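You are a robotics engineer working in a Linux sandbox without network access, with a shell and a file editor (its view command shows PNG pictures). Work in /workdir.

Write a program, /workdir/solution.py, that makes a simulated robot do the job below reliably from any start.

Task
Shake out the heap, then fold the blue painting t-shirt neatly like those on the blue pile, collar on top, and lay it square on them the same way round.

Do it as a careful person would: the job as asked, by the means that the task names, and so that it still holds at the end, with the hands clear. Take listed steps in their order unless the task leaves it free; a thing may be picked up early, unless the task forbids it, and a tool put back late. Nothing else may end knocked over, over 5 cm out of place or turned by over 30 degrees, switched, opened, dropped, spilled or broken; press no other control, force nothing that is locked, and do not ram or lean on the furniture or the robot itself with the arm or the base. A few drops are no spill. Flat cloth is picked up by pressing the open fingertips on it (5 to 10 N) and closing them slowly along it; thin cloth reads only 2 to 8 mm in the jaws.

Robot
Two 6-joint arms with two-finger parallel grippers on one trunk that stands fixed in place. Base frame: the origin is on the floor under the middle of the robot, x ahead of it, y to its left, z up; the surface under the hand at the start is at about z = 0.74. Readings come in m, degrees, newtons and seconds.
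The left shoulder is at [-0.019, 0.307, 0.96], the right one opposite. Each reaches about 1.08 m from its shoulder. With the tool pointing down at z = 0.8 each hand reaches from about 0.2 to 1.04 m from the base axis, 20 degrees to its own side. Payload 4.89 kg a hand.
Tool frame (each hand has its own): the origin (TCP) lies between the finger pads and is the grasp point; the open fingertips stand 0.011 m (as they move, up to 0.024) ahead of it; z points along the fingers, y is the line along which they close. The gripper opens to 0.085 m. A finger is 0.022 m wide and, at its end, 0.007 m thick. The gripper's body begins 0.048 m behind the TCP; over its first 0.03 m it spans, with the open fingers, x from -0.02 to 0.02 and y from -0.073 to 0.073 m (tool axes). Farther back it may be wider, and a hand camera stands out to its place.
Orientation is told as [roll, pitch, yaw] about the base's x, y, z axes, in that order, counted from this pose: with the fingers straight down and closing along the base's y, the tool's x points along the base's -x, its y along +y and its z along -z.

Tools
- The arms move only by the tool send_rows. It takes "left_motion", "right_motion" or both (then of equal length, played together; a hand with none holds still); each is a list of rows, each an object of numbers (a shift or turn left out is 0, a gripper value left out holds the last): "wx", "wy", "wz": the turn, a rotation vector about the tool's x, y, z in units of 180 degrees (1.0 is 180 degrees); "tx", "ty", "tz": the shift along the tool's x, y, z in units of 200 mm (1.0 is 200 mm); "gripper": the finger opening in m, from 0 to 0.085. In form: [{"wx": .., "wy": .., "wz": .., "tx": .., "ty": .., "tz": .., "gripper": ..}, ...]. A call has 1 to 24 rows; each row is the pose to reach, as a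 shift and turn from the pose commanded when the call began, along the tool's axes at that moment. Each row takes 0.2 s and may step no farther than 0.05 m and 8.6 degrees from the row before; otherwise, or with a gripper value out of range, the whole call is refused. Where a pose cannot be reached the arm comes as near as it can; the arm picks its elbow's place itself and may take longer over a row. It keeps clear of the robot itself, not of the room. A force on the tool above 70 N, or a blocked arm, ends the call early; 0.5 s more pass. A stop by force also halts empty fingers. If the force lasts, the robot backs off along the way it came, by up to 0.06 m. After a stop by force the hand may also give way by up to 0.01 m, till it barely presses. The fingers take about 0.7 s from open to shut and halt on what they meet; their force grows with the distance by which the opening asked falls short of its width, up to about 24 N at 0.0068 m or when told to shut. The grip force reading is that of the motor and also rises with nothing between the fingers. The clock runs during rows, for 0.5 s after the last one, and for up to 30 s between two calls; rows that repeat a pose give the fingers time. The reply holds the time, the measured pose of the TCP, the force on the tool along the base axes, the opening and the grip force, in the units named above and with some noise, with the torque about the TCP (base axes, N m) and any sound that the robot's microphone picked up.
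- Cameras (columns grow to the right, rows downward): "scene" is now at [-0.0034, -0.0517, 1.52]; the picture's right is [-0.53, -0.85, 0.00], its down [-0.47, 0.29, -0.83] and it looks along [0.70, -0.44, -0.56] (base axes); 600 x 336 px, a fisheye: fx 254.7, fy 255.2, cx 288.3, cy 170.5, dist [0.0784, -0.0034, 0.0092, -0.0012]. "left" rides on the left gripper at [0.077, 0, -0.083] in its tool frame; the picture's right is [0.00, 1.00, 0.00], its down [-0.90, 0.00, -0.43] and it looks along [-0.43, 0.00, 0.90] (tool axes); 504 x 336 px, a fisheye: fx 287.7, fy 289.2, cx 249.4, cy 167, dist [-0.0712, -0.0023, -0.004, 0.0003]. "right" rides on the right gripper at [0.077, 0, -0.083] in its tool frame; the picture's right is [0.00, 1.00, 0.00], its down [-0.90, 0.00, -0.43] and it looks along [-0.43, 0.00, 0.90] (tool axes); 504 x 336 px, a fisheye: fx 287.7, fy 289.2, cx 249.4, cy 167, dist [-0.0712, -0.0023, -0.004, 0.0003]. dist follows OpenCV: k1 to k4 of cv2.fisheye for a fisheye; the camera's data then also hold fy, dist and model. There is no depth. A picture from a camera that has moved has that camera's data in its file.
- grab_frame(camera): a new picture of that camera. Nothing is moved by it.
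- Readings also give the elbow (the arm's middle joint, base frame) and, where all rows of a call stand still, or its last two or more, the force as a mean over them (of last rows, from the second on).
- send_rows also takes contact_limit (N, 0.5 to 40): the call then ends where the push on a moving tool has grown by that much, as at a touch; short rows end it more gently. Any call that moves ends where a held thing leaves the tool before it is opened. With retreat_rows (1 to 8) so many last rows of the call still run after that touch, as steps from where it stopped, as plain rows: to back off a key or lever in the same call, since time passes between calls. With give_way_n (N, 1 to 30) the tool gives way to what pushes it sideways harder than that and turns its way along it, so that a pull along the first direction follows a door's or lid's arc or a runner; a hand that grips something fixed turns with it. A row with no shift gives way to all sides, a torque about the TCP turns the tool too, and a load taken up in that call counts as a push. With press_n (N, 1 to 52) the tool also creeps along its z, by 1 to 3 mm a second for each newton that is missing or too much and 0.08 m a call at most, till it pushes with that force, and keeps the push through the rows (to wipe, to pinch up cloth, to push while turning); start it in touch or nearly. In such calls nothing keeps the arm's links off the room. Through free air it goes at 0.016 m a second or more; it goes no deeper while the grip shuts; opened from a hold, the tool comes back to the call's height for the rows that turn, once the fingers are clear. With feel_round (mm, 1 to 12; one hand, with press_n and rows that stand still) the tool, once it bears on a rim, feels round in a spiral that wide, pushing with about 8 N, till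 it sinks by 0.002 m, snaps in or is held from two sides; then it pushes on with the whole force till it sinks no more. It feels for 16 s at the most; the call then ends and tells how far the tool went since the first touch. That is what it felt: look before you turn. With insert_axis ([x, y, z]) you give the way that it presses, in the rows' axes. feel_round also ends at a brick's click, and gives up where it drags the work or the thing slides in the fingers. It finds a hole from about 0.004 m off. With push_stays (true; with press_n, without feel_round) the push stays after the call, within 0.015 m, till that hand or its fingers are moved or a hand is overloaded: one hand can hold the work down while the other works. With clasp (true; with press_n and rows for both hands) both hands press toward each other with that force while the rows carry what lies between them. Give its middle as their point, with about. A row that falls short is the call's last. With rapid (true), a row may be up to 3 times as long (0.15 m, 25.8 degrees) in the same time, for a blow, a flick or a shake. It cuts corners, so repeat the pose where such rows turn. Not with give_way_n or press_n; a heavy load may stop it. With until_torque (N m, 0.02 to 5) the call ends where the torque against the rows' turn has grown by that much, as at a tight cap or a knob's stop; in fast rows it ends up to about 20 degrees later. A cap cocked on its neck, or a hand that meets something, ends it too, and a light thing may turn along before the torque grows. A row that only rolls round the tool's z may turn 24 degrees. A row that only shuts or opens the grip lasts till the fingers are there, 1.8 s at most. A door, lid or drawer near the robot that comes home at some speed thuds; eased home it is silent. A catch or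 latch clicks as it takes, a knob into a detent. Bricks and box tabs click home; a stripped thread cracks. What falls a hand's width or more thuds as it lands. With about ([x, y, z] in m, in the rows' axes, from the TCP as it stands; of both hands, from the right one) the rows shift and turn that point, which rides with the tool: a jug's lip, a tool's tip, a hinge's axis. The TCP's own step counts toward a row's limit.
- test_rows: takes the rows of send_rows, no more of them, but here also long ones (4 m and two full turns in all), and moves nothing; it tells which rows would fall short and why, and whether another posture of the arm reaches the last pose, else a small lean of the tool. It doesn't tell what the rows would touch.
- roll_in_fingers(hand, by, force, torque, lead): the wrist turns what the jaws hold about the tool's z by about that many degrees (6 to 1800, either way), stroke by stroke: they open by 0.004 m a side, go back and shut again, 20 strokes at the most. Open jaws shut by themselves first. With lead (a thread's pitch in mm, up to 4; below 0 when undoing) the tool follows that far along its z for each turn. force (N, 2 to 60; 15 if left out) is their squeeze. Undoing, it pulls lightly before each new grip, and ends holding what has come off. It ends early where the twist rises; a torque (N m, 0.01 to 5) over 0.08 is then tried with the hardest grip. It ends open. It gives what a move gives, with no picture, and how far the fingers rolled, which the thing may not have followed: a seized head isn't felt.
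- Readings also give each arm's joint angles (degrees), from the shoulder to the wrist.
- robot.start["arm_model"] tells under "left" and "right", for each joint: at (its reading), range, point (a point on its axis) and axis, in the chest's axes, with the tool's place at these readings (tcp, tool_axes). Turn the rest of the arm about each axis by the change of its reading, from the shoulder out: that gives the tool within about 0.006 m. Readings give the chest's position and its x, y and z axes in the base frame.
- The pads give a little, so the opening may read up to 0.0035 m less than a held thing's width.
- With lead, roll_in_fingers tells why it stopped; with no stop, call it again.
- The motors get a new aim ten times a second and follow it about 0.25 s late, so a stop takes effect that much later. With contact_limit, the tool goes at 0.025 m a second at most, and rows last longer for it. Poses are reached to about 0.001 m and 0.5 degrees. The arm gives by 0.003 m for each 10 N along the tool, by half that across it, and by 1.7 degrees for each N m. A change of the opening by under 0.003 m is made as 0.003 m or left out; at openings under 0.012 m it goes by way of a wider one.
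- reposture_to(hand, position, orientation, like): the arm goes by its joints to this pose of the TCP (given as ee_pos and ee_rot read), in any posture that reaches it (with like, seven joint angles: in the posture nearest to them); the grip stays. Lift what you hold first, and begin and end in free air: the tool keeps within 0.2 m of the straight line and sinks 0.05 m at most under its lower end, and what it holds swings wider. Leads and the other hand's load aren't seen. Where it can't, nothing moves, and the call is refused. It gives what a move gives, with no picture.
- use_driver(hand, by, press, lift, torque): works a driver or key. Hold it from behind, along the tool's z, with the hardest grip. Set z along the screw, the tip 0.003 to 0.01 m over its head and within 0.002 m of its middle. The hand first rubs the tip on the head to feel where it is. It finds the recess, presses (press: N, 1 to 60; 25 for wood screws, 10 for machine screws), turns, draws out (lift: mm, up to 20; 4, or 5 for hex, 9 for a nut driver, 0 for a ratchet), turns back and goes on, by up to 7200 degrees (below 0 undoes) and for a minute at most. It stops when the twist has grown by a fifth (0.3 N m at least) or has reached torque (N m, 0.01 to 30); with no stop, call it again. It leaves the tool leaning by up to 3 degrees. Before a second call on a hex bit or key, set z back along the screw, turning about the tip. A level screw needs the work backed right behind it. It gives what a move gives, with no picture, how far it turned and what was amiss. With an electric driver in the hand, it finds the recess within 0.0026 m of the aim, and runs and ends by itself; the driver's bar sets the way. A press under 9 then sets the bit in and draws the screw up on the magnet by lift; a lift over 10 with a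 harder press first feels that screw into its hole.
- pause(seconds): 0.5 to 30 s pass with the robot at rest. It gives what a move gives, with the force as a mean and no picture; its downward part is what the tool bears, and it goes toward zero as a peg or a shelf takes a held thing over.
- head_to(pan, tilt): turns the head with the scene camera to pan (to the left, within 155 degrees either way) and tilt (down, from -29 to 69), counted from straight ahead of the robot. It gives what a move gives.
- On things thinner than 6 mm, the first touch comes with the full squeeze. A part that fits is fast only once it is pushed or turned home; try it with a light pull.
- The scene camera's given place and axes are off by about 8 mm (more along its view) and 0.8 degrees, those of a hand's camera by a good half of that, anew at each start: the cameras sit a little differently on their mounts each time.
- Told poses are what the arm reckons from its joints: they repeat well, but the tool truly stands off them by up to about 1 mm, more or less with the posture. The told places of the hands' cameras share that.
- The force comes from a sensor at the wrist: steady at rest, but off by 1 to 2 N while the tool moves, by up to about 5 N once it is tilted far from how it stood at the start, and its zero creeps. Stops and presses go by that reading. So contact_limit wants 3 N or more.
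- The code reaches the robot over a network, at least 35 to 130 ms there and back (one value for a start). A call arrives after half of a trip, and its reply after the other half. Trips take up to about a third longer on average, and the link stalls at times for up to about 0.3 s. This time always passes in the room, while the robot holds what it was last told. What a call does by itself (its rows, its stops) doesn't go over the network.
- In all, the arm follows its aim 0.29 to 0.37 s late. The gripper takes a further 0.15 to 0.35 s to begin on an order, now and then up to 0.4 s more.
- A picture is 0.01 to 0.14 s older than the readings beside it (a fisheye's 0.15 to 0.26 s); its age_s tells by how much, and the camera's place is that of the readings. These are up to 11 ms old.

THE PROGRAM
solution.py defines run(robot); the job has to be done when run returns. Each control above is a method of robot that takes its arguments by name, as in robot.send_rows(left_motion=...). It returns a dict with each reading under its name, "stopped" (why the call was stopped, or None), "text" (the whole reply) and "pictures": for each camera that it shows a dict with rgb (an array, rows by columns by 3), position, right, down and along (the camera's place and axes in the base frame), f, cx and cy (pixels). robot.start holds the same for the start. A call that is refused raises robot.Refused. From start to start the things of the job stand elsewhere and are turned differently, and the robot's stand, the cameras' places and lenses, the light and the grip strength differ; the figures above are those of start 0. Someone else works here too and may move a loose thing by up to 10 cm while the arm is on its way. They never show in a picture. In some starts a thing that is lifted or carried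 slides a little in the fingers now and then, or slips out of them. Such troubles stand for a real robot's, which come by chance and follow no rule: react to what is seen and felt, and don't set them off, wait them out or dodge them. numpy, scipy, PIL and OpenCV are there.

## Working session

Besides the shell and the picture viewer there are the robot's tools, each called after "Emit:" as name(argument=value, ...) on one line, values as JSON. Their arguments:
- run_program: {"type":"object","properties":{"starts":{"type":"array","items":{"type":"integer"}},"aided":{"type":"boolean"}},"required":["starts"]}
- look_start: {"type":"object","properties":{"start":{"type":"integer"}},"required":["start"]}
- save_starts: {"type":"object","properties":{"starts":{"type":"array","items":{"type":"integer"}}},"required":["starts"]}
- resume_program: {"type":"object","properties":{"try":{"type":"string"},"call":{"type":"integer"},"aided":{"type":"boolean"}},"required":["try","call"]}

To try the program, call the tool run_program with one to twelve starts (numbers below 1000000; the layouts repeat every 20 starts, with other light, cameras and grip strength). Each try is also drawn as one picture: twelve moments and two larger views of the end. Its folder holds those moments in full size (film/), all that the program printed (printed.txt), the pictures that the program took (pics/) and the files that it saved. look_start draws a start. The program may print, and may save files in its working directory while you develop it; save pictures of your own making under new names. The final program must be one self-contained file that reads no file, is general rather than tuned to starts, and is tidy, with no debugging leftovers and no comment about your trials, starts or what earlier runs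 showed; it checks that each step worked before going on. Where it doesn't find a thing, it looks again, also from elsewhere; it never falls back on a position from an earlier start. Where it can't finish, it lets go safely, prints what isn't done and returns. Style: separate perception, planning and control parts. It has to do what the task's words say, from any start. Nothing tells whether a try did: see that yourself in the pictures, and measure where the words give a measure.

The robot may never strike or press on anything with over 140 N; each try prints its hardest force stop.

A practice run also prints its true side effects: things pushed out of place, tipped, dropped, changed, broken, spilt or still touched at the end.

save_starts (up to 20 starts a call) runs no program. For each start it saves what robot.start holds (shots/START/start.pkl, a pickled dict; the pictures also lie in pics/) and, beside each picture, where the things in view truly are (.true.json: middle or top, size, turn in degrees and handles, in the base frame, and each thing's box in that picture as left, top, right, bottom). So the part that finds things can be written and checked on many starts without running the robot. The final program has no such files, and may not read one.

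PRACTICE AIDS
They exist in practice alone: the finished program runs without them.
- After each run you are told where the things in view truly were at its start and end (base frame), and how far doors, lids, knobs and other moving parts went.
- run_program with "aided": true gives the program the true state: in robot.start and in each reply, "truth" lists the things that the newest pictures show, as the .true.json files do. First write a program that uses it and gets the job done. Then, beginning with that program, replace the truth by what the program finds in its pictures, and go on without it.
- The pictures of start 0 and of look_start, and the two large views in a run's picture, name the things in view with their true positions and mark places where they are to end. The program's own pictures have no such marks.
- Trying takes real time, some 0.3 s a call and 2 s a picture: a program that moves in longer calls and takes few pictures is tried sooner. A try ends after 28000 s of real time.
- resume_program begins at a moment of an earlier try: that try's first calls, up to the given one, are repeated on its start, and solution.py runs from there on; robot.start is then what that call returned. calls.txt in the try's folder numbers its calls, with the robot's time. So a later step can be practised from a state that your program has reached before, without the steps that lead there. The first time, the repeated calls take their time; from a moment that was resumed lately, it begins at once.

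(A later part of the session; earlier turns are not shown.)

```bash
cd /workdir && ls && cat build.sh && cat prog/0_head.py prog/1_perception.py
```

```text
__pycache__
build.sh
e.py
geo.py
ident.py
kin.py
logs.py
m.py
mock.py
oview.py
pics
prog
runs
sheet.py
shots
solution.py
src
start0
t1.py
t2.py
tri.py
v1.py
view
#!/bin/sh
cd /workdir
if [ "$1" = final ]; then cat prog/[0-4]_*.py > solution.py; else cat prog/[0-4]_*.py prog/dev.py prog/variant.py > solution.py; fi
python -m py_compile solution.py && wc -l solution.py
"""Shakes out a heaped t-shirt, folds it and lays it on the pile of its like.

Lengths are in metres and angles in degrees. Places on the table are (x, y) in
the base frame, and heights count from the table top.
"""
from dataclasses import dataclass

import cv2
import numpy as np
from scipy import ndimage, optimize
from scipy.spatial.transform import Rotation

TABLE_Z = 0.74
HANDS = ("left", "right")

# The cut of the shirt, lying flat.
BODY_WIDTH = 0.315
FULL_LENGTH = 0.43
ARMPIT = 0.24
PRINT_BAND = (0.19, 0.25)


class Setback(Exception):
    """A step did not come off; the scene has to be looked at afresh."""


def unit(heading):
    return np.array([np.cos(np.radians(heading)), np.sin(np.radians(heading))])


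def heading_of(vector):
    return float(np.degrees(np.arctan2(vector[1], vector[0])))


def wrap(angle, centre=0.0, period=360.0):
    return (angle - centre + period / 2) % period - period / 2 + centre


class Frame:
    """Axes on the table: v runs along the heading, u to the left of it."""

    def __init__(self, origin, heading):
        self.origin = np.asarray(origin, float)
        self.heading = float(heading)
        self.u, self.v = unit(heading + 90), unit(heading)

    def at(self, u, v):
        return self.origin + np.multiply.outer(u, self.u) + np.multiply.outer(v, self.v)

    def local(self, place):
        offset = np.asarray(place) - self.origin
        return offset @ self.u, offset @ self.v

    def grid(self, us, vs):
        """Places for a map with a row for each v and a column for each u."""
        return self.at(*np.meshgrid(us, vs))

    def moved(self, u, v, turn=0.0):
        return Frame(self.at(u, v), self.heading + turn)


# ---------------------------------------------------------------- perception

CELL = 0.002
CHART_X = np.arange(0.2, 1.04, CELL)
CHART_Y = np.arange(-1.0, 0.22, CELL)
CHART = Frame((0, 0), 0).grid(CHART_Y, CHART_X)
CLOTH_HEIGHT = 0.004


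class Camera:
    """A hand camera's picture; mount corrects its told place and axes."""

    def __init__(self, picture, mount=np.zeros(6)):
        self.picture = picture
        axes = np.column_stack([picture[name] for name in ("right", "down", "along")])
        self.position = picture["position"] + axes @ mount[:3]
        self.axes = axes @ Rotation.from_rotvec(mount[3:]).as_matrix()

    def project(self, places, height):
        """Pixels of places at a height, and whether they are in plain view."""
        picture = self.picture
        level = np.broadcast_to(TABLE_Z + height, np.shape(places)[:-1])
        rays = (np.concatenate([places, level[..., None]], -1) - self.position) @ self.axes
        x, y, z = np.moveaxis(rays, -1, 0)
        radius = np.maximum(np.hypot(x, y), 1e-9)
        angle = np.arctan2(radius, z)
        scale = angle * np.polyval([*picture["dist"][::-1], 1], angle ** 2) / radius
        column = picture["f"] * x * scale + picture["cx"]
        row = picture["fy"] * y * scale + picture["cy"]
        rows, columns = picture["rgb"].shape[:2]
        framed = (angle < 1.1) & (column > 1) & (column < columns - 2) & (row > 1) & (row < rows - 2)
        behind_fingers = (y > 0.13 * z) & (np.abs(x) > 0.3 * z)
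        return np.stack([column, row], -1), framed & ~behind_fingers

    def colours(self, places, height):
        pixels, seen = self.project(places, height)
        rgb = cv2.remap(self.picture["rgb"], pixels.astype(np.float32), None, cv2.INTER_CUBIC)
        return rgb.astype(np.float32), seen

    def shade(self, places, height):
        """How much darker or lighter the cloth is than its surroundings."""
        rgb, _ = self.colours(places, height)
        grey, weight = rgb.mean(-1), is_blue(rgb).astype(np.float32)
        weight = cv2.erode(weight, disc(0.004))
        fine, around = (cv2.GaussianBlur(grey * weight, (0, 0), blur)
                        / (cv2.GaussianBlur(weight, (0, 0), blur) + 1e-3) for blur in (0.8, 4))
        return np.clip((fine - around) / (around + 1), -0.06, 0.04) * weight


def is_blue(rgb):
    red, green, blue = np.moveaxis(cv2.GaussianBlur(rgb, (0, 0), 0.8), -1, 0)
    return (blue - red > 0.035 * (blue + red + 20)) & (blue - green > 0.005 * (blue + green + 20))


def disc(radius):
    size = 2 * round(radius / CELL) + 1
    return cv2.getStructuringElement(cv2.MORPH_ELLIPSE, (size, size))


def chart_cells(places):
    return ((places[..., ::-1] - [CHART_Y[0], CHART_X[0]]) / CELL).astype(np.float32)


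class Patch:
    """A connected piece of blue cloth, as a map of the table."""

    def __init__(self, camera, mask, blue, seen):
        self.camera, self.mask = camera, mask
        self.printed = ndimage.binary_erosion(mask, iterations=2) & ~blue
        self.area = mask.sum() * CELL ** 2
        self.centre = CHART[mask].mean(0)
        self.whole = not (ndimage.binary_dilation(mask, iterations=3) & ~seen).any()
        contours, _ = cv2.findContours(mask.astype(np.uint8), cv2.RETR_EXTERNAL, cv2.CHAIN_APPROX_NONE)
        cells = max(contours, key=len)[:, 0]
        self.outline = CHART[cells[:, 1], cells[:, 0]]

    def covers(self, places):
        return cv2.remap(self.mask.astype(np.float32), chart_cells(places), None, cv2.INTER_LINEAR) > 0.5


def find_patches(camera, height=CLOTH_HEIGHT, ignore=None):
    """The sizeable pieces of blue cloth in a picture, largest first."""
    rgb, seen = camera.colours(CHART, height)
    blue = is_blue(rgb) & seen
    if ignore is not None:
        blue &= ~ignore
    mask = cv2.morphologyEx(blue.astype(np.uint8), cv2.MORPH_CLOSE, disc(0.006))
    mask = ndimage.binary_fill_holes(mask).astype(np.uint8)
    labels, _ = ndimage.label(cv2.morphologyEx(mask, cv2.MORPH_OPEN, disc(0.004)))
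    areas = np.bincount(labels.ravel())[1:] * CELL ** 2
    return [Patch(camera, labels == k + 1, blue, seen) for k in np.argsort(-areas) if areas[k] > 0.008]


def calibrate(pictures, mark):
    """Mount of the camera and height of the pile, from views of the print on it."""
    search = np.arange(-0.09, 0.09, 0.001)
    grid = Frame(mark, 0).grid(search, search)
    mount, height = np.zeros(6), 0.03
    spots = [(90 + across, 90 + along) for across, along in ((-35, -10), (35, -10), (0, 20))]
    for _ in range(2):
        cameras = [Camera(picture, mount) for picture in pictures]
        maps = [cv2.GaussianBlur(camera.colours(grid, height)[0], (0, 0), 1.5) for camera in cameras]
        sightings = []
        for spot, (column, row) in enumerate(spots):
            pattern = maps[0][row - 22:row + 23, column - 22:column + 23]
            for picture, camera, chart in zip(pictures, cameras, maps):
                score = cv2.matchTemplate(chart, pattern, cv2.TM_CCOEFF_NORMED)
                if score.max() > 0.8:
                    top, left = peak(score) + 22
                    place = mark + search[0] + 0.001 * np.array([top, left])
                    sightings.append((picture, spot, camera.project(place, height)[0]))
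        if len(sightings) < 2 * len(pictures):
            return None

        def misses(guess):
            errors = [Camera(picture, guess[:6]).project(guess[7 + 2 * spot:9 + 2 * spot], guess[6])[0] - pixel
                      for picture, spot, pixel in sightings]
            return np.concatenate([np.ravel(errors) / 0.6, guess[:3] / 0.004, guess[3:6] / 0.007])

        start = np.concatenate([mount, [height], *(grid[row, column] for column, row in spots)])
        fit = optimize.least_squares(misses, start, loss="soft_l1", x_scale=0.01)
        mount, height = fit.x[:6], fit.x[6]
    return (mount, height) if np.median(np.abs(fit.fun[:-6])) < 2 else None


def peak(score):
    """Row and column of a map's highest point, to a fraction of a cell."""
    row, column = np.unravel_index(np.argmax(score), score.shape)
    padded = np.pad(score, 1, mode="edge")[row:row + 3, column:column + 3]
    shifts = [(line[2] - line[0]) / (2 * (2 * line[1] - line[0] - line[2]) + 1e-9)
              for line in (padded[:, 1], padded[1])]
    return np.array([row, column]) + shifts


@dataclass
class Folded:
    """A folded shirt or a pile of them; its frame heads from the middle to the collar."""
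    frame: Frame
    width: float
    length: float
    height: float
    fill: float

    def corners(self, margin=0.0):
        u, v = self.width / 2 + margin, self.length / 2 + margin
        return self.frame.at(np.array([u, u, -u, -u]), np.array([v, -v, -v, v]))

    def silhouette(self, camera):
        """The part of the table's map that it takes up or hides."""
        foot = self.corners(0.012)
        above = camera.position[2] - TABLE_Z
        top = camera.position[:2] + (foot - camera.position[:2]) * above / (above - self.height)
        hull = cv2.convexHull(chart_cells(np.vstack([foot, top])).round().astype(np.int32))
        return cv2.fillConvexPoly(np.zeros(CHART.shape[:2], np.uint8), hull, 1) > 0


def measure_folded(patch, height):
    """The rectangle of a folded shirt, whose print lies at the end away from the collar."""
    if patch.printed.sum() < 30:
        return None
    centre, _, angle = cv2.minAreaRect(patch.outline.astype(np.float32))
    from_print = heading_of(centre - CHART[patch.printed].mean(0))
    frame = Frame(centre, wrap(angle, from_print, 90))
    for _ in range(2):
        edges = Edges(patch, frame)
        frame = frame.moved(*edges.midline(-0.08, 0.05))
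    edges = Edges(patch, frame)
    left, right = edges.sides(-0.08, 0.05)
    near, far = np.nanpercentile(edges.near, 25), np.nanpercentile(edges.far, 75)
    width, length = left - right, far - near
    return Folded(frame.moved(0, (near + far) / 2), width, length, height, patch.area / (width * length))


class Edges:
    """How far a patch reaches in a frame: left and right at each v, near and far at each u."""

    def __init__(self, patch, frame):
        self.us, self.vs = np.arange(-0.3, 0.3, CELL), np.arange(-0.2, 0.55, CELL)
        mask = patch.covers(frame.grid(self.us, self.vs))
        self.right, self.left = self.ends(mask, self.us)
        self.near, self.far = self.ends(mask.T, self.vs)

    @staticmethod
    def ends(mask, places):
        low, high = places[mask.argmax(1)], places[::-1][mask[:, ::-1].argmax(1)]
        return np.where(mask.any(1), [low - CELL / 2, high + CELL / 2], np.nan)

    def line(self, side, start, end):
        """Offset at v = 0 and slope of one side between two values of v."""
        use = (self.vs > start) & (self.vs < end) & np.isfinite(side)
        if use.sum() < 10:
            raise Setback("the cloth has no edge where one should be")
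        vs, us = self.vs[use], side[use]
        half = len(vs) // 2
        slope = np.median((us[half:2 * half] - us[:half]) / (vs[half:2 * half] - vs[:half]))
        return np.median(us - slope * vs), slope

    def midline(self, start, end):
        """The shift and turn that put the frame midway between the sides."""
        offset, slope = np.mean([self.line(side, start, end) for side in (self.left, self.right)], 0)
        return offset, 0.0, np.degrees(np.arctan(slope))

    def sides(self, start, end):
        use = (self.vs > start) & (self.vs < end)
        return np.nanmedian(self.left[use]), np.nanmedian(self.right[use])

    def middle(self, end, half_width):
        return np.nanmedian(end[np.abs(self.us) < half_width])


def find_hem(patch, width):
    """Frame at the middle of a straight hem of that width with straight sides, and how well it fits."""
    cell, band = 0.004, 0.016
    us = np.arange(-round((width / 2 + band) / cell), round((width / 2 + band) / cell) + 1) * cell
    vs = np.arange(-band, 0.18, cell)
    depth = np.minimum(width / 2 - np.abs(us)[None], vs[:, None])
    pattern = (np.sign(depth) * (np.abs(depth) > 0.006) * (depth < band + 0.001)).astype(np.float32)
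    pattern /= np.abs(pattern).sum()
    span = np.arange(-0.36, 0.36, cell)
    best, best_frame = -1.0, None
    for heading in range(0, 360, 3):
        frame = Frame(patch.centre, heading)
        cloth = patch.covers(frame.grid(span, span)).astype(np.float32) * 2 - 1
        score = cv2.matchTemplate(cloth, pattern, cv2.TM_CCORR)
        if score.max() > best:
            row, column = np.unravel_index(np.argmax(score), score.shape)
            best, best_frame = score.max(), frame.moved(span[column] - us[0], span[row] - vs[0])
    return best_frame, best


class Laid:
    """A shirt lying with its hem straight; its frame heads from the middle of the hem to the collar."""

    def __init__(self, patch, frame):
        for _ in range(2):
            frame = frame.moved(*Edges(patch, frame).midline(0.03, 0.2))
        edges = Edges(patch, frame)
        self.patch, self.frame = patch, frame.moved(0, edges.middle(edges.near, 0.07))
        self.edges = edges = Edges(patch, self.frame)
        self.width = np.subtract(*edges.sides(0.03, 0.2))
        self.length = np.nanmax(edges.far[np.abs(edges.us) < 0.08])
        u, v = self.frame.local(CHART[patch.printed])
        self.face_up = np.sum((np.abs(u) < 0.09) & (v > PRINT_BAND[0]) & (v < PRINT_BAND[1])) > 30
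        self.u, self.v = self.frame.local(patch.outline)

    def extreme(self, score, allowed):
        """The (u, v) of the outline where a score is highest."""
        score = np.where(allowed, score, -np.inf)
        top = score > score.max() - 0.003
        return np.array([self.u[top].mean(), self.v[top].mean()])

    def hem_corner(self, side):
        return self.extreme(side * self.u - self.v, self.v < 0.1)

    def sleeve_tip(self, side):
        return self.extreme(side * self.u, self.v > 0.15)


def find_laid(patch, width=BODY_WIDTH):
    frame, fit = find_hem(patch, width)
    return Laid(patch, frame) if fit > 0.8 else None


def find_collar(camera, frame, reach, height):
    """Frame at the back of a neck seen from the front near the given frame, and how well it fits."""
    us, vs = np.arange(-0.07, 0.071, CELL), np.arange(-0.066, 0.025, CELL)
    u, v = np.meshgrid(us, vs)
    radius = np.hypot(u, v - 0.007)
    rib = (radius < 0.064) & (v < 0.001) & ((radius > 0.047) | (v > -0.018))
    seam = (np.abs(radius - 0.062) < 0.002) & (v < 0.001)
    dark = rib.astype(np.float32) + seam
    pattern = cv2.GaussianBlur(dark, (0, 0), 4) - cv2.GaussianBlur(dark, (0, 0), 1)
    span_u = np.arange(us[0] - reach, us[-1] + reach, CELL)
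    span_v = np.arange(vs[0] - reach, vs[-1] + reach, CELL)
    best, best_frame = -1.0, None
    for turn in range(-24, 25, 6):
        turned = frame.moved(0, 0, turn)
        score = cv2.matchTemplate(camera.shade(turned.grid(span_u, span_v), height), pattern, cv2.TM_CCOEFF_NORMED)
        if score.max() > best:
            row, column = peak(score) * CELL - reach
            best, best_frame = score.max(), turned.moved(column, row)
    return best_frame, best


def follow_print(before, folded, after, near, height):
    """Where a folded shirt seen in one picture lies in a later one, judged by its print."""
    us, vs = np.arange(-0.07, 0.071, CELL), np.arange(-0.085, 0.001, CELL)
    pattern = before.colours(folded.frame.grid(us, vs), folded.height)[0]
    reach = 0.06
    span_u = np.arange(us[0] - reach, us[-1] + reach, CELL)
    span_v = np.arange(vs[0] - reach, vs[-1] + reach, CELL)
    best, best_frame = -1.0, None
    for turn in range(-20, 21, 2):
        turned = near.moved(0, 0, turn)
        score = cv2.matchTemplate(after.colours(turned.grid(span_u, span_v), height)[0], pattern, cv2.TM_CCOEFF_NORMED)
        if score.max() > best:
            row, column = peak(score) * CELL - reach
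            best, best_frame = score.max(), turned.moved(column, row)
    return best_frame if best > 0.5 else None
```

```bash
cd /workdir && cat prog/2_planning.py prog/3_control.py
```

```text
# ------------------------------------------------------------------ planning
#
# A spot is (x, y, height, yaw) of a hand's closed fingertips. A track is a list
# of (place, height, heading of the line along which the fingers close).

ARM_BASES = {"left": np.array([0.06, 0.42]), "right": np.array([0.06, -0.42])}
SIDES = {"left": 1, "right": -1}
SHOULDER_Z = 0.96
ARM_OFFSET = 0.134
WRIST_LINK = 0.1
TIP_TO_WRIST = 0.266
TCP_TO_TIP = 0.024
MAX_STRETCH = 0.8
MAX_ROLL = 168
MAX_LOW_LEAN = 30
SHELF_X, SHELF_Z = 0.76, 1.25
POINTING_DOWN = np.diag([-1.0, 1.0, -1.0])

# Where both hands reach what each step needs: the shirt's hem for the side
# folds and for the fold in half, and the ends of the strokes that lay it out.
SIDE_FOLD_FRAME = Frame((0.525, -0.32), -82)
HALF_FOLD_FRAME = Frame((0.76, -0.365), 205)
LAY_ENDS = {("short", "away"): Frame((0.66, -0.5), 5), ("short", "toward"): Frame((0.48, -0.57), 205),
            ("long", "away"): Frame((0.8, -0.46), 14), ("long", "toward"): Frame((0.37, -0.56), 195)}
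DROPS = {"short": 0.3, "long": 0.44}

EDGE_BITE = 0.008
SIDE_FOLD_SLACK = 0.014
HALF_FOLD_SLACK = 0.012
HALF_FOLD_BITE = 0.038
CARRY_BITE = 0.045
CORNER_INSET = 0.022


def outward(hand, place):
    """Heading of the plane in which the arm bends when its wrist is over a place."""
    offset = place[:2] - ARM_BASES[hand]
    skew = np.arcsin(ARM_OFFSET / max(np.linalg.norm(offset), 1.1 * ARM_OFFSET))
    return heading_of(offset) + SIDES[hand] * np.degrees(skew)


def needed_lean(hand, tip, direction):
    """The least lean toward a direction that lets the arm reach a point and keeps it off the shelf."""
    leans = np.arange(0.0, 61.0, 0.25)
    along = np.column_stack([np.outer(np.sin(np.radians(leans)), direction), -np.cos(np.radians(leans))])
    wrist = tip - TIP_TO_WRIST * along
    out = np.sqrt(np.maximum(np.sum((wrist[:, :2] - ARM_BASES[hand]) ** 2, 1) - ARM_OFFSET ** 2, 0))
    slant = np.arctan2(along[:, :2] @ unit(outward(hand, tip)), -along[:, 2])
    stretch = np.hypot(out - WRIST_LINK * np.cos(slant), wrist[:, 2] - SHOULDER_Z - WRIST_LINK * np.sin(slant))
    works = (stretch <= MAX_STRETCH) & ((wrist[:, 0] < SHELF_X) | (wrist[:, 2] < SHELF_Z))
    return leans[works.argmax()] if works.any() else np.inf


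def in_reach(hand, place):
    return needed_lean(hand, np.append(place, TABLE_Z), unit(outward(hand, place))) <= MAX_LOW_LEAN - 3


def tool_pose(hand, spot):
    """TCP and tool axes for a spot. Near the table the hand leans so that both fingertips stay level."""
    tip, height, yaw = np.append(spot[:2], TABLE_Z + spot[2]), spot[2], spot[3]
    out = outward(hand, tip)
    askew = wrap(yaw - out, 0, 180)
    level = np.interp(abs(askew), [50, 70], [1, 0]) * np.interp(height, [0.03, 0.12], [1, 0])
    for share in (level, level / 2, 0):
        direction = unit(out + share * askew)
        lean = needed_lean(hand, tip, direction)
        if lean <= MAX_LOW_LEAN:
            break
    if lean > np.interp(height, [0.03, 0.25], [MAX_LOW_LEAN + 3, 60]):
        raise Setback(f"the {hand} hand does not reach there")
    tilt = Rotation.from_rotvec(np.radians(lean) * np.array([direction[1], -direction[0], 0]))
    axes = (tilt * Rotation.from_euler("z", yaw, degrees=True)).as_matrix() @ POINTING_DOWN
    return tip - TCP_TO_TIP * axes[:, 2] + [0, 0, fingertip_dip(axes)], axes


def fingertip_dip(axes):
    """How far the lowest corner of leaning fingertips lies under their middle."""
    return 0.011 * abs(axes[2, 0]) + 0.007 * abs(axes[2, 1])


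def orient(tracks):
    """Spots for tracks, each hand turned so that its wrist has room and its camera is out of the way."""
    spots = {}
    for hand, track in tracks.items():
        others = [other for name, other in tracks.items() if name != hand]
        choices = []
        for offset in range(-810, 811, 180):
            option = [np.array([*place, height, closing + offset]) for place, height, closing in track]
            rolls = np.abs([spot[3] - outward(hand, spot) for spot in option])
            if rolls.max() < MAX_ROLL:
                choices.append((camera_cost(hand, option, others) + rolls.mean() / 1000, option))
        if not choices:
            raise Setback(f"the {hand} wrist cannot turn that far")
        spots[hand] = min(choices, key=lambda choice: choice[0])[1]
    return spots


def camera_cost(hand, spots, other_tracks):
    cost = 0.0
    for k, spot in enumerate(spots):
        position, axes = tool_pose(hand, spot)
        camera = position + axes @ [0.1, 0, -0.07]
        cost = max(cost, 20 * (TABLE_Z + 0.065 - camera[2]))
        for track in other_tracks:
            cost = max(cost, 20 * (0.2 - np.linalg.norm(camera[:2] - track[k][0])))
    return cost


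def deal_out(places):
    """Which hand takes which of two places."""
    first, second = sorted(places, key=lambda place: -place @ unit(100))
    return {"left": first, "right": second}


def far_ends(patch):
    """Grips just inside the two points of a heap's outline that lie farthest apart."""
    hull = cv2.convexHull(patch.outline.astype(np.float32))[:, 0]
    apart = np.linalg.norm(hull[:, None] - hull[None], axis=-1)
    return [inside(patch, hull[k]) for k in np.unravel_index(apart.argmax(), apart.shape)]


def inside(patch, corner, depth=0.018):
    """A place on the cloth a little in from a corner of its outline."""
    cloth = CHART[patch.mask]
    inward = cloth[np.linalg.norm(cloth - corner, axis=1) < 0.035].mean(0) - corner
    return corner + depth * inward / np.linalg.norm(inward)


@dataclass
class Hold:
    """Two hands holding the shirt up along a line, and the stroke that lays it down."""
    grips: dict
    drop: float
    end: Frame
    line: float

    def turn(self):
        return wrap(self.line - heading_of(self.grips["left"] - self.grips["right"]))

    def tracks(self, stations, span):
        """Tracks through (distance short of the end, height) with the hands a span apart."""
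        return {hand: [(self.end.at(0, -back) + SIDES[hand] * span / 2 * unit(self.line), height, self.line + 90)
                       for back, height in stations] for hand in HANDS}

    def hanging(self):
        return 0.95 * (self.drop - 0.04), self.drop + 0.06

    def stroke(self):
        back = self.hanging()[0]
        return [(back + 0.06, self.drop + 0.035), (back, self.drop - 0.04), (0.0, 0.018)]


def plan_hold(places, bulk, reach, flip=None):
    """A hold that lays the cloth down flipped over, the same face up, or (None) whichever is easier."""
    grips = deal_out(places)
    across = unit(heading_of(grips["left"] - grips["right"]) + 90)
    top_faces_robot = (bulk - grips["left"]) @ across > 0
    way = "away" if flip is None or top_faces_robot != flip else "toward"
    end = LAY_ENDS[reach, way]
    return Hold(grips, DROPS[reach], end, wrap(end.heading + 90, 90, 180))


def arc(start, end, closing, rise=0.9, landing=0.008, steps=8):
    """The track that folds a pinched edge over from start to end."""
    radius = np.linalg.norm(end - start) / 2
    return [(start + (end - start) * (1 - np.cos(angle)) / 2,
             rise * radius * np.sin(angle) + landing * angle / np.pi, closing)
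            for angle in np.linspace(0, np.pi, steps + 1)]


def plan_collar_flip(shirt, collar):
    """The track that turns the top of the shirt, folded back on the body, out flat."""
    start = collar.at(0, -0.007)
    end = shirt.frame.at(0, FULL_LENGTH + 0.02)
    radius = shirt.length - shirt.frame.local(start)[1]
    return {"right": [(start + (end - start) * share, rise * radius, shirt.frame.heading)
                      for share, rise in ((0, 0), (0.15, 0.45), (0.48, 0.85), (0.81, 0.55), (1, 0.09))]}


def plan_slide(frame, goal, half_width):
    """Tracks for two hands pressing on the shirt's leading corners to move it from one frame to another."""
    turn = wrap(goal.heading - frame.heading)
    lead = -np.sign(turn) or 1
    middle, goal_middle = frame.at(0, FULL_LENGTH / 2), goal.at(0, FULL_LENGTH / 2)
    frames = [Frame(middle + (goal_middle - middle) * share, frame.heading + turn * share).moved(0, -FULL_LENGTH / 2)
              for share in np.linspace(0, 1, max(2, round(abs(turn) / 6)) + 1)]
    for side in (lead, -lead):
        for v in (0.035, 0.08, 0.13):
            points = {"left": (side * half_width, v), "right": (-side * 0.9 * half_width, 0.345)}
            if all(in_reach(hand, step.at(*point)) for hand, point in points.items() for step in frames):
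                return {hand: [(step.at(*point), 0.004, step.heading + 90) for step in frames]
                        for hand, point in points.items()}
    raise Setback("the hem is out of the left hand's reach")


def plan_side_fold(shirt, side, crease):
    """Tracks that fold one side, hem corner and sleeve together, over at a distance from the middle."""
    corner, tip = shirt.hem_corner(side), shirt.sleeve_tip(side)
    points = {"left": corner + [-side * EDGE_BITE, 0.016], "right": tip + [-side * 1.5 * EDGE_BITE, 0]}
    return {hand: arc(shirt.frame.at(u, v), shirt.frame.at(side * (2 * crease + SIDE_FOLD_SLACK) - u, v),
                      shirt.frame.heading + 90, landing=0.008 if hand == "left" else 0.012)
            for hand, (u, v) in points.items()}


def plan_half_fold(strip, length):
    """Tracks that bring the shoulders over to the hem, leaving a package of that length."""
    grip = strip.length - HALF_FOLD_BITE
    landing = 2 * length - grip + HALF_FOLD_SLACK
    reach = strip.width / 2 - CORNER_INSET
    return {hand: arc(strip.frame.at(-side * reach, grip), strip.frame.at(-side * reach, landing),
                      strip.frame.heading, landing=0.015, steps=10) for hand, side in SIDES.items()}


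def plan_carry(package, floor, pile):
    """Tracks that lift a package off a floor by its open end and lay it on the pile, fold first."""
    hang = package.length - CARRY_BITE
    source = package.frame.moved(0, -package.length / 2)
    target = pile.frame.moved(0, -package.length / 2)
    target = Frame(target.origin, wrap(target.heading, source.heading))
    clear = pile.height + hang + 0.04
    stations = [(source, hang, floor + 0.008), (source, 0.72 * hang, floor + 0.62 * hang), (source, 0.1 * hang, clear),
                (target, 0.0, clear), (target, 0.06 * hang, pile.height + 0.97 * hang),
                (target, 0.4 * hang, pile.height + 0.82 * hang), (target, 0.77 * hang, pile.height + 0.47 * hang),
                (target, hang, pile.height + 0.014)]
    reach = package.width / 2 - CORNER_INSET
    return {hand: [(frame.at(side * reach, v), height, frame.heading) for frame, v, height in stations]
            for hand, side in SIDES.items()}


# ------------------------------------------------------------------- control

OPEN = 0.085
PARKED = np.array([0.36, 0.24, 0.33, 0.0])
PINCH_FORCE = 6
SLIDE_FORCE = 5
EMPTY_GAP = 0.0007


class Hands:
    """Moves the two hands from spot to spot and works their fingers."""

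    def __init__(self, robot):
        self.robot = robot
        self.reading = robot.start
        self.holding = set()

    def pose(self, hand):
        turn = Rotation.from_euler("xyz", self.reading[f"{hand}_ee_rot"], degrees=True)
        return np.array(self.reading[f"{hand}_ee_pos"]), turn.as_matrix() @ POINTING_DOWN

    def spot(self, hand):
        position, axes = self.pose(hand)
        tip = position + TCP_TO_TIP * axes[:, 2]
        upright = Rotation.align_vectors([[0, 0, -1]], [axes[:, 2]])[0].apply(axes[:, 1])
        yaw = wrap(heading_of(upright) - 90, outward(hand, tip))
        return np.array([tip[0], tip[1], tip[2] - TABLE_Z - fingertip_dip(axes), yaw])

    def gap(self, hand):
        return self.reading[f"{hand}_finger_gap"]

    def send(self, rows, **options):
        self.reading = self.robot.send_rows(**{f"{hand}_motion": motion for hand, motion in rows.items()}, **options)
        if self.reading["stopped"]:
            raise Setback(self.reading["stopped"])
        if any("out of reach" in name for name in self.reading):
            raise Setback("a hand fell short of its aim")
        if any(self.gap(hand) < EMPTY_GAP for hand in self.holding):
            raise Setback("the cloth is not in the fingers")

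    def row(self, hand, pose):
        position, axes = self.pose(hand)
        shift = axes.T @ (pose[0] - position) / 0.2
        turn = Rotation.from_matrix(axes.T @ pose[1]).as_rotvec() / np.pi
        return dict(zip(("tx", "ty", "tz", "wx", "wy", "wz"), map(float, [*shift, *turn])))

    def go(self, spots, gap=None, rest=0, rapid=False, **options):
        """Takes the hands through their spots in step, and keeps them at the last for some rows."""
        step, turn = (0.12, 22) if rapid else (0.043, 7.8)
        last = {hand: self.spot(hand) for hand in spots}
        poses = {hand: [self.pose(hand)] for hand in spots}
        for stop in zip(*spots.values()):
            stop = dict(zip(spots, stop))
            for count in range(1, 60):
                leg = {hand: [tool_pose(hand, spot) for spot in np.linspace(last[hand], stop[hand], count + 1)[1:]]
                       for hand in spots}
                if all(small_steps([poses[hand][-1], *leg[hand]], step, turn) for hand in spots):
                    break
            poses, last = {hand: poses[hand] + leg[hand] for hand in spots}, stop
        poses = {hand: way[1:] + way[-1:] * rest for hand, way in poses.items()}
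        fingers = {} if gap is None else {"gripper": gap}
        for first in range(0, len(next(iter(poses.values()))), 24):
            self.send({hand: [{**self.row(hand, pose), **fingers} for pose in way[first:first + 24]]
                       for hand, way in poses.items()}, rapid=rapid, **options)

    def travel(self, spots, gap=None, rest=0):
        self.go({hand: [spot] for hand, spot in spots.items()}, gap, rest, rapid=True)

    def raise_by(self, hands, height):
        self.go({hand: [self.spot(hand) + [0, 0, height, 0]] for hand in hands})

    def touch_down(self, spots, gap, clearance=0.06):
        self.travel({hand: spot + [0, 0, clearance, 0] for hand, spot in spots.items()}, gap)
        self.go({hand: [spot + [0, 0, 0.012, 0], spot] for hand, spot in spots.items()})

    def pinch(self, spots, width, clearance=0.06, force=PINCH_FORCE):
        """Presses the open fingertips on the cloth and closes them along it."""
        self.touch_down(spots, width, clearance)
        self.holding |= set(spots)
        rows = [{"gripper": width}] * 2 + [{"gripper": 0.0}]
        self.send({hand: rows for hand in spots}, **({"press_n": force} if force else {}))

    def release(self, width=0.035):
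        hands, self.holding = self.holding, set()
        if hands:
            self.send({hand: [{"gripper": width}] for hand in hands})
            self.raise_by(hands, 0.05)

    def pull(self, line):
        """How hard the right hand is drawn along a heading."""
        return np.array(self.reading["right_mean force"][:2]) @ unit(line)

    def shake(self):
        spots = {hand: self.spot(hand) for hand in self.holding}
        self.go({hand: [spot + [0, 0, 0.07, 0], spot] * 3 for hand, spot in spots.items()}, rest=3, rapid=True)


def small_steps(poses, step, turn):
    return all(np.linalg.norm(after[0] - before[0]) <= step
               and np.trace(before[1].T @ after[1]) >= 1 + 2 * np.cos(np.radians(turn))
               for before, after in zip(poses, poses[1:]))


class Eyes:
    """Looks at the table with the right hand's camera."""

    def __init__(self, robot, hands):
        self.robot, self.hands = robot, hands
        self.mount = np.zeros(6)
        self.pile = None
        self.shirt_place = None

    def picture(self, place, height, ahead=0.08, aside=0.0, yaw=0.0):
        """A picture with a place that far ahead of the fingertips and to their left."""
        spot = np.array([*Frame(place, yaw).at(-aside, -ahead), height, yaw])
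        self.hands.travel({"left": PARKED, "right": spot}, OPEN, rest=2)
        return self.robot.grab_frame(camera="right")["pictures"]["right"]

    def camera(self, *view, **options):
        return Camera(self.picture(*view, **options), self.mount)

    def survey(self):
        """Finds the pile and the heap, and corrects the camera's mount with views of the pile's print."""
        for place in ((0.53, -0.25), (0.66, -0.1), (0.66, -0.45), (0.5, 0.0)):
            patches = find_patches(self.camera(place, 0.46), 0.02)
            printed = max(patches, key=lambda patch: patch.printed.sum(), default=None)
            if printed is None or printed.printed.sum() < 100:
                continue
            mark = CHART[printed.printed].mean(0)
            views = ((0.24, 0.0, 0.0, 0), (0.44, 0.18, 0.15, 0), (0.44, 0.04, -0.2, 0),
                     (0.28, 0.06, 0.0, 65), (0.2, 0.08, 0.06, -55))
            fit = calibrate([self.picture(mark, *view) for view in views], mark)
            if fit is not None:
                self.mount, height = fit
                others = [patch.centre for patch in patches if patch is not printed]
                self.shirt_place = others[0] if others else np.array([0.6, -0.5])
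                self.find_pile(printed.centre, height)
                return
        raise Setback("the pile of folded shirts is not to be seen")

    def find_pile(self, place, height):
        for look_height in (0.24, 0.32, 0.42):
            patches = find_patches(self.camera(place, look_height, 0.03), height)
            if patches:
                patch = min(patches, key=lambda patch: np.linalg.norm(patch.centre - place))
                pile, place = measure_folded(patch, height), patch.centre
                if patch.whole and pile is not None and pile.fill > 0.85:
                    self.pile = pile
                    return
        raise Setback("the pile of folded shirts is not to be seen")

    def shirt(self, place=None, look_height=0.46, ahead=0.11, height=CLOTH_HEIGHT):
        """The shirt that is being folded, looked for near a place and then all over the table."""
        place = self.shirt_place if place is None else place
        search = [np.array([0.62, y]) for y in (-0.45, -0.1, -0.7)]
        patch = None
        for _ in range(6):
            camera = self.camera(np.clip(place, [0.46, -0.8], [0.75, 0.0]), look_height, ahead)
            patches = find_patches(camera, height, self.pile.silhouette(camera))
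            look_height, ahead = 0.52, 0.11
            if patches:
                patch, place = patches[0], patches[0].centre
                if patch.whole:
                    break
            elif search:
                place = search.pop(0)
        if patch is None:
            raise Setback("the shirt is not to be seen")
        self.shirt_place = patch.centre
        return patch
```

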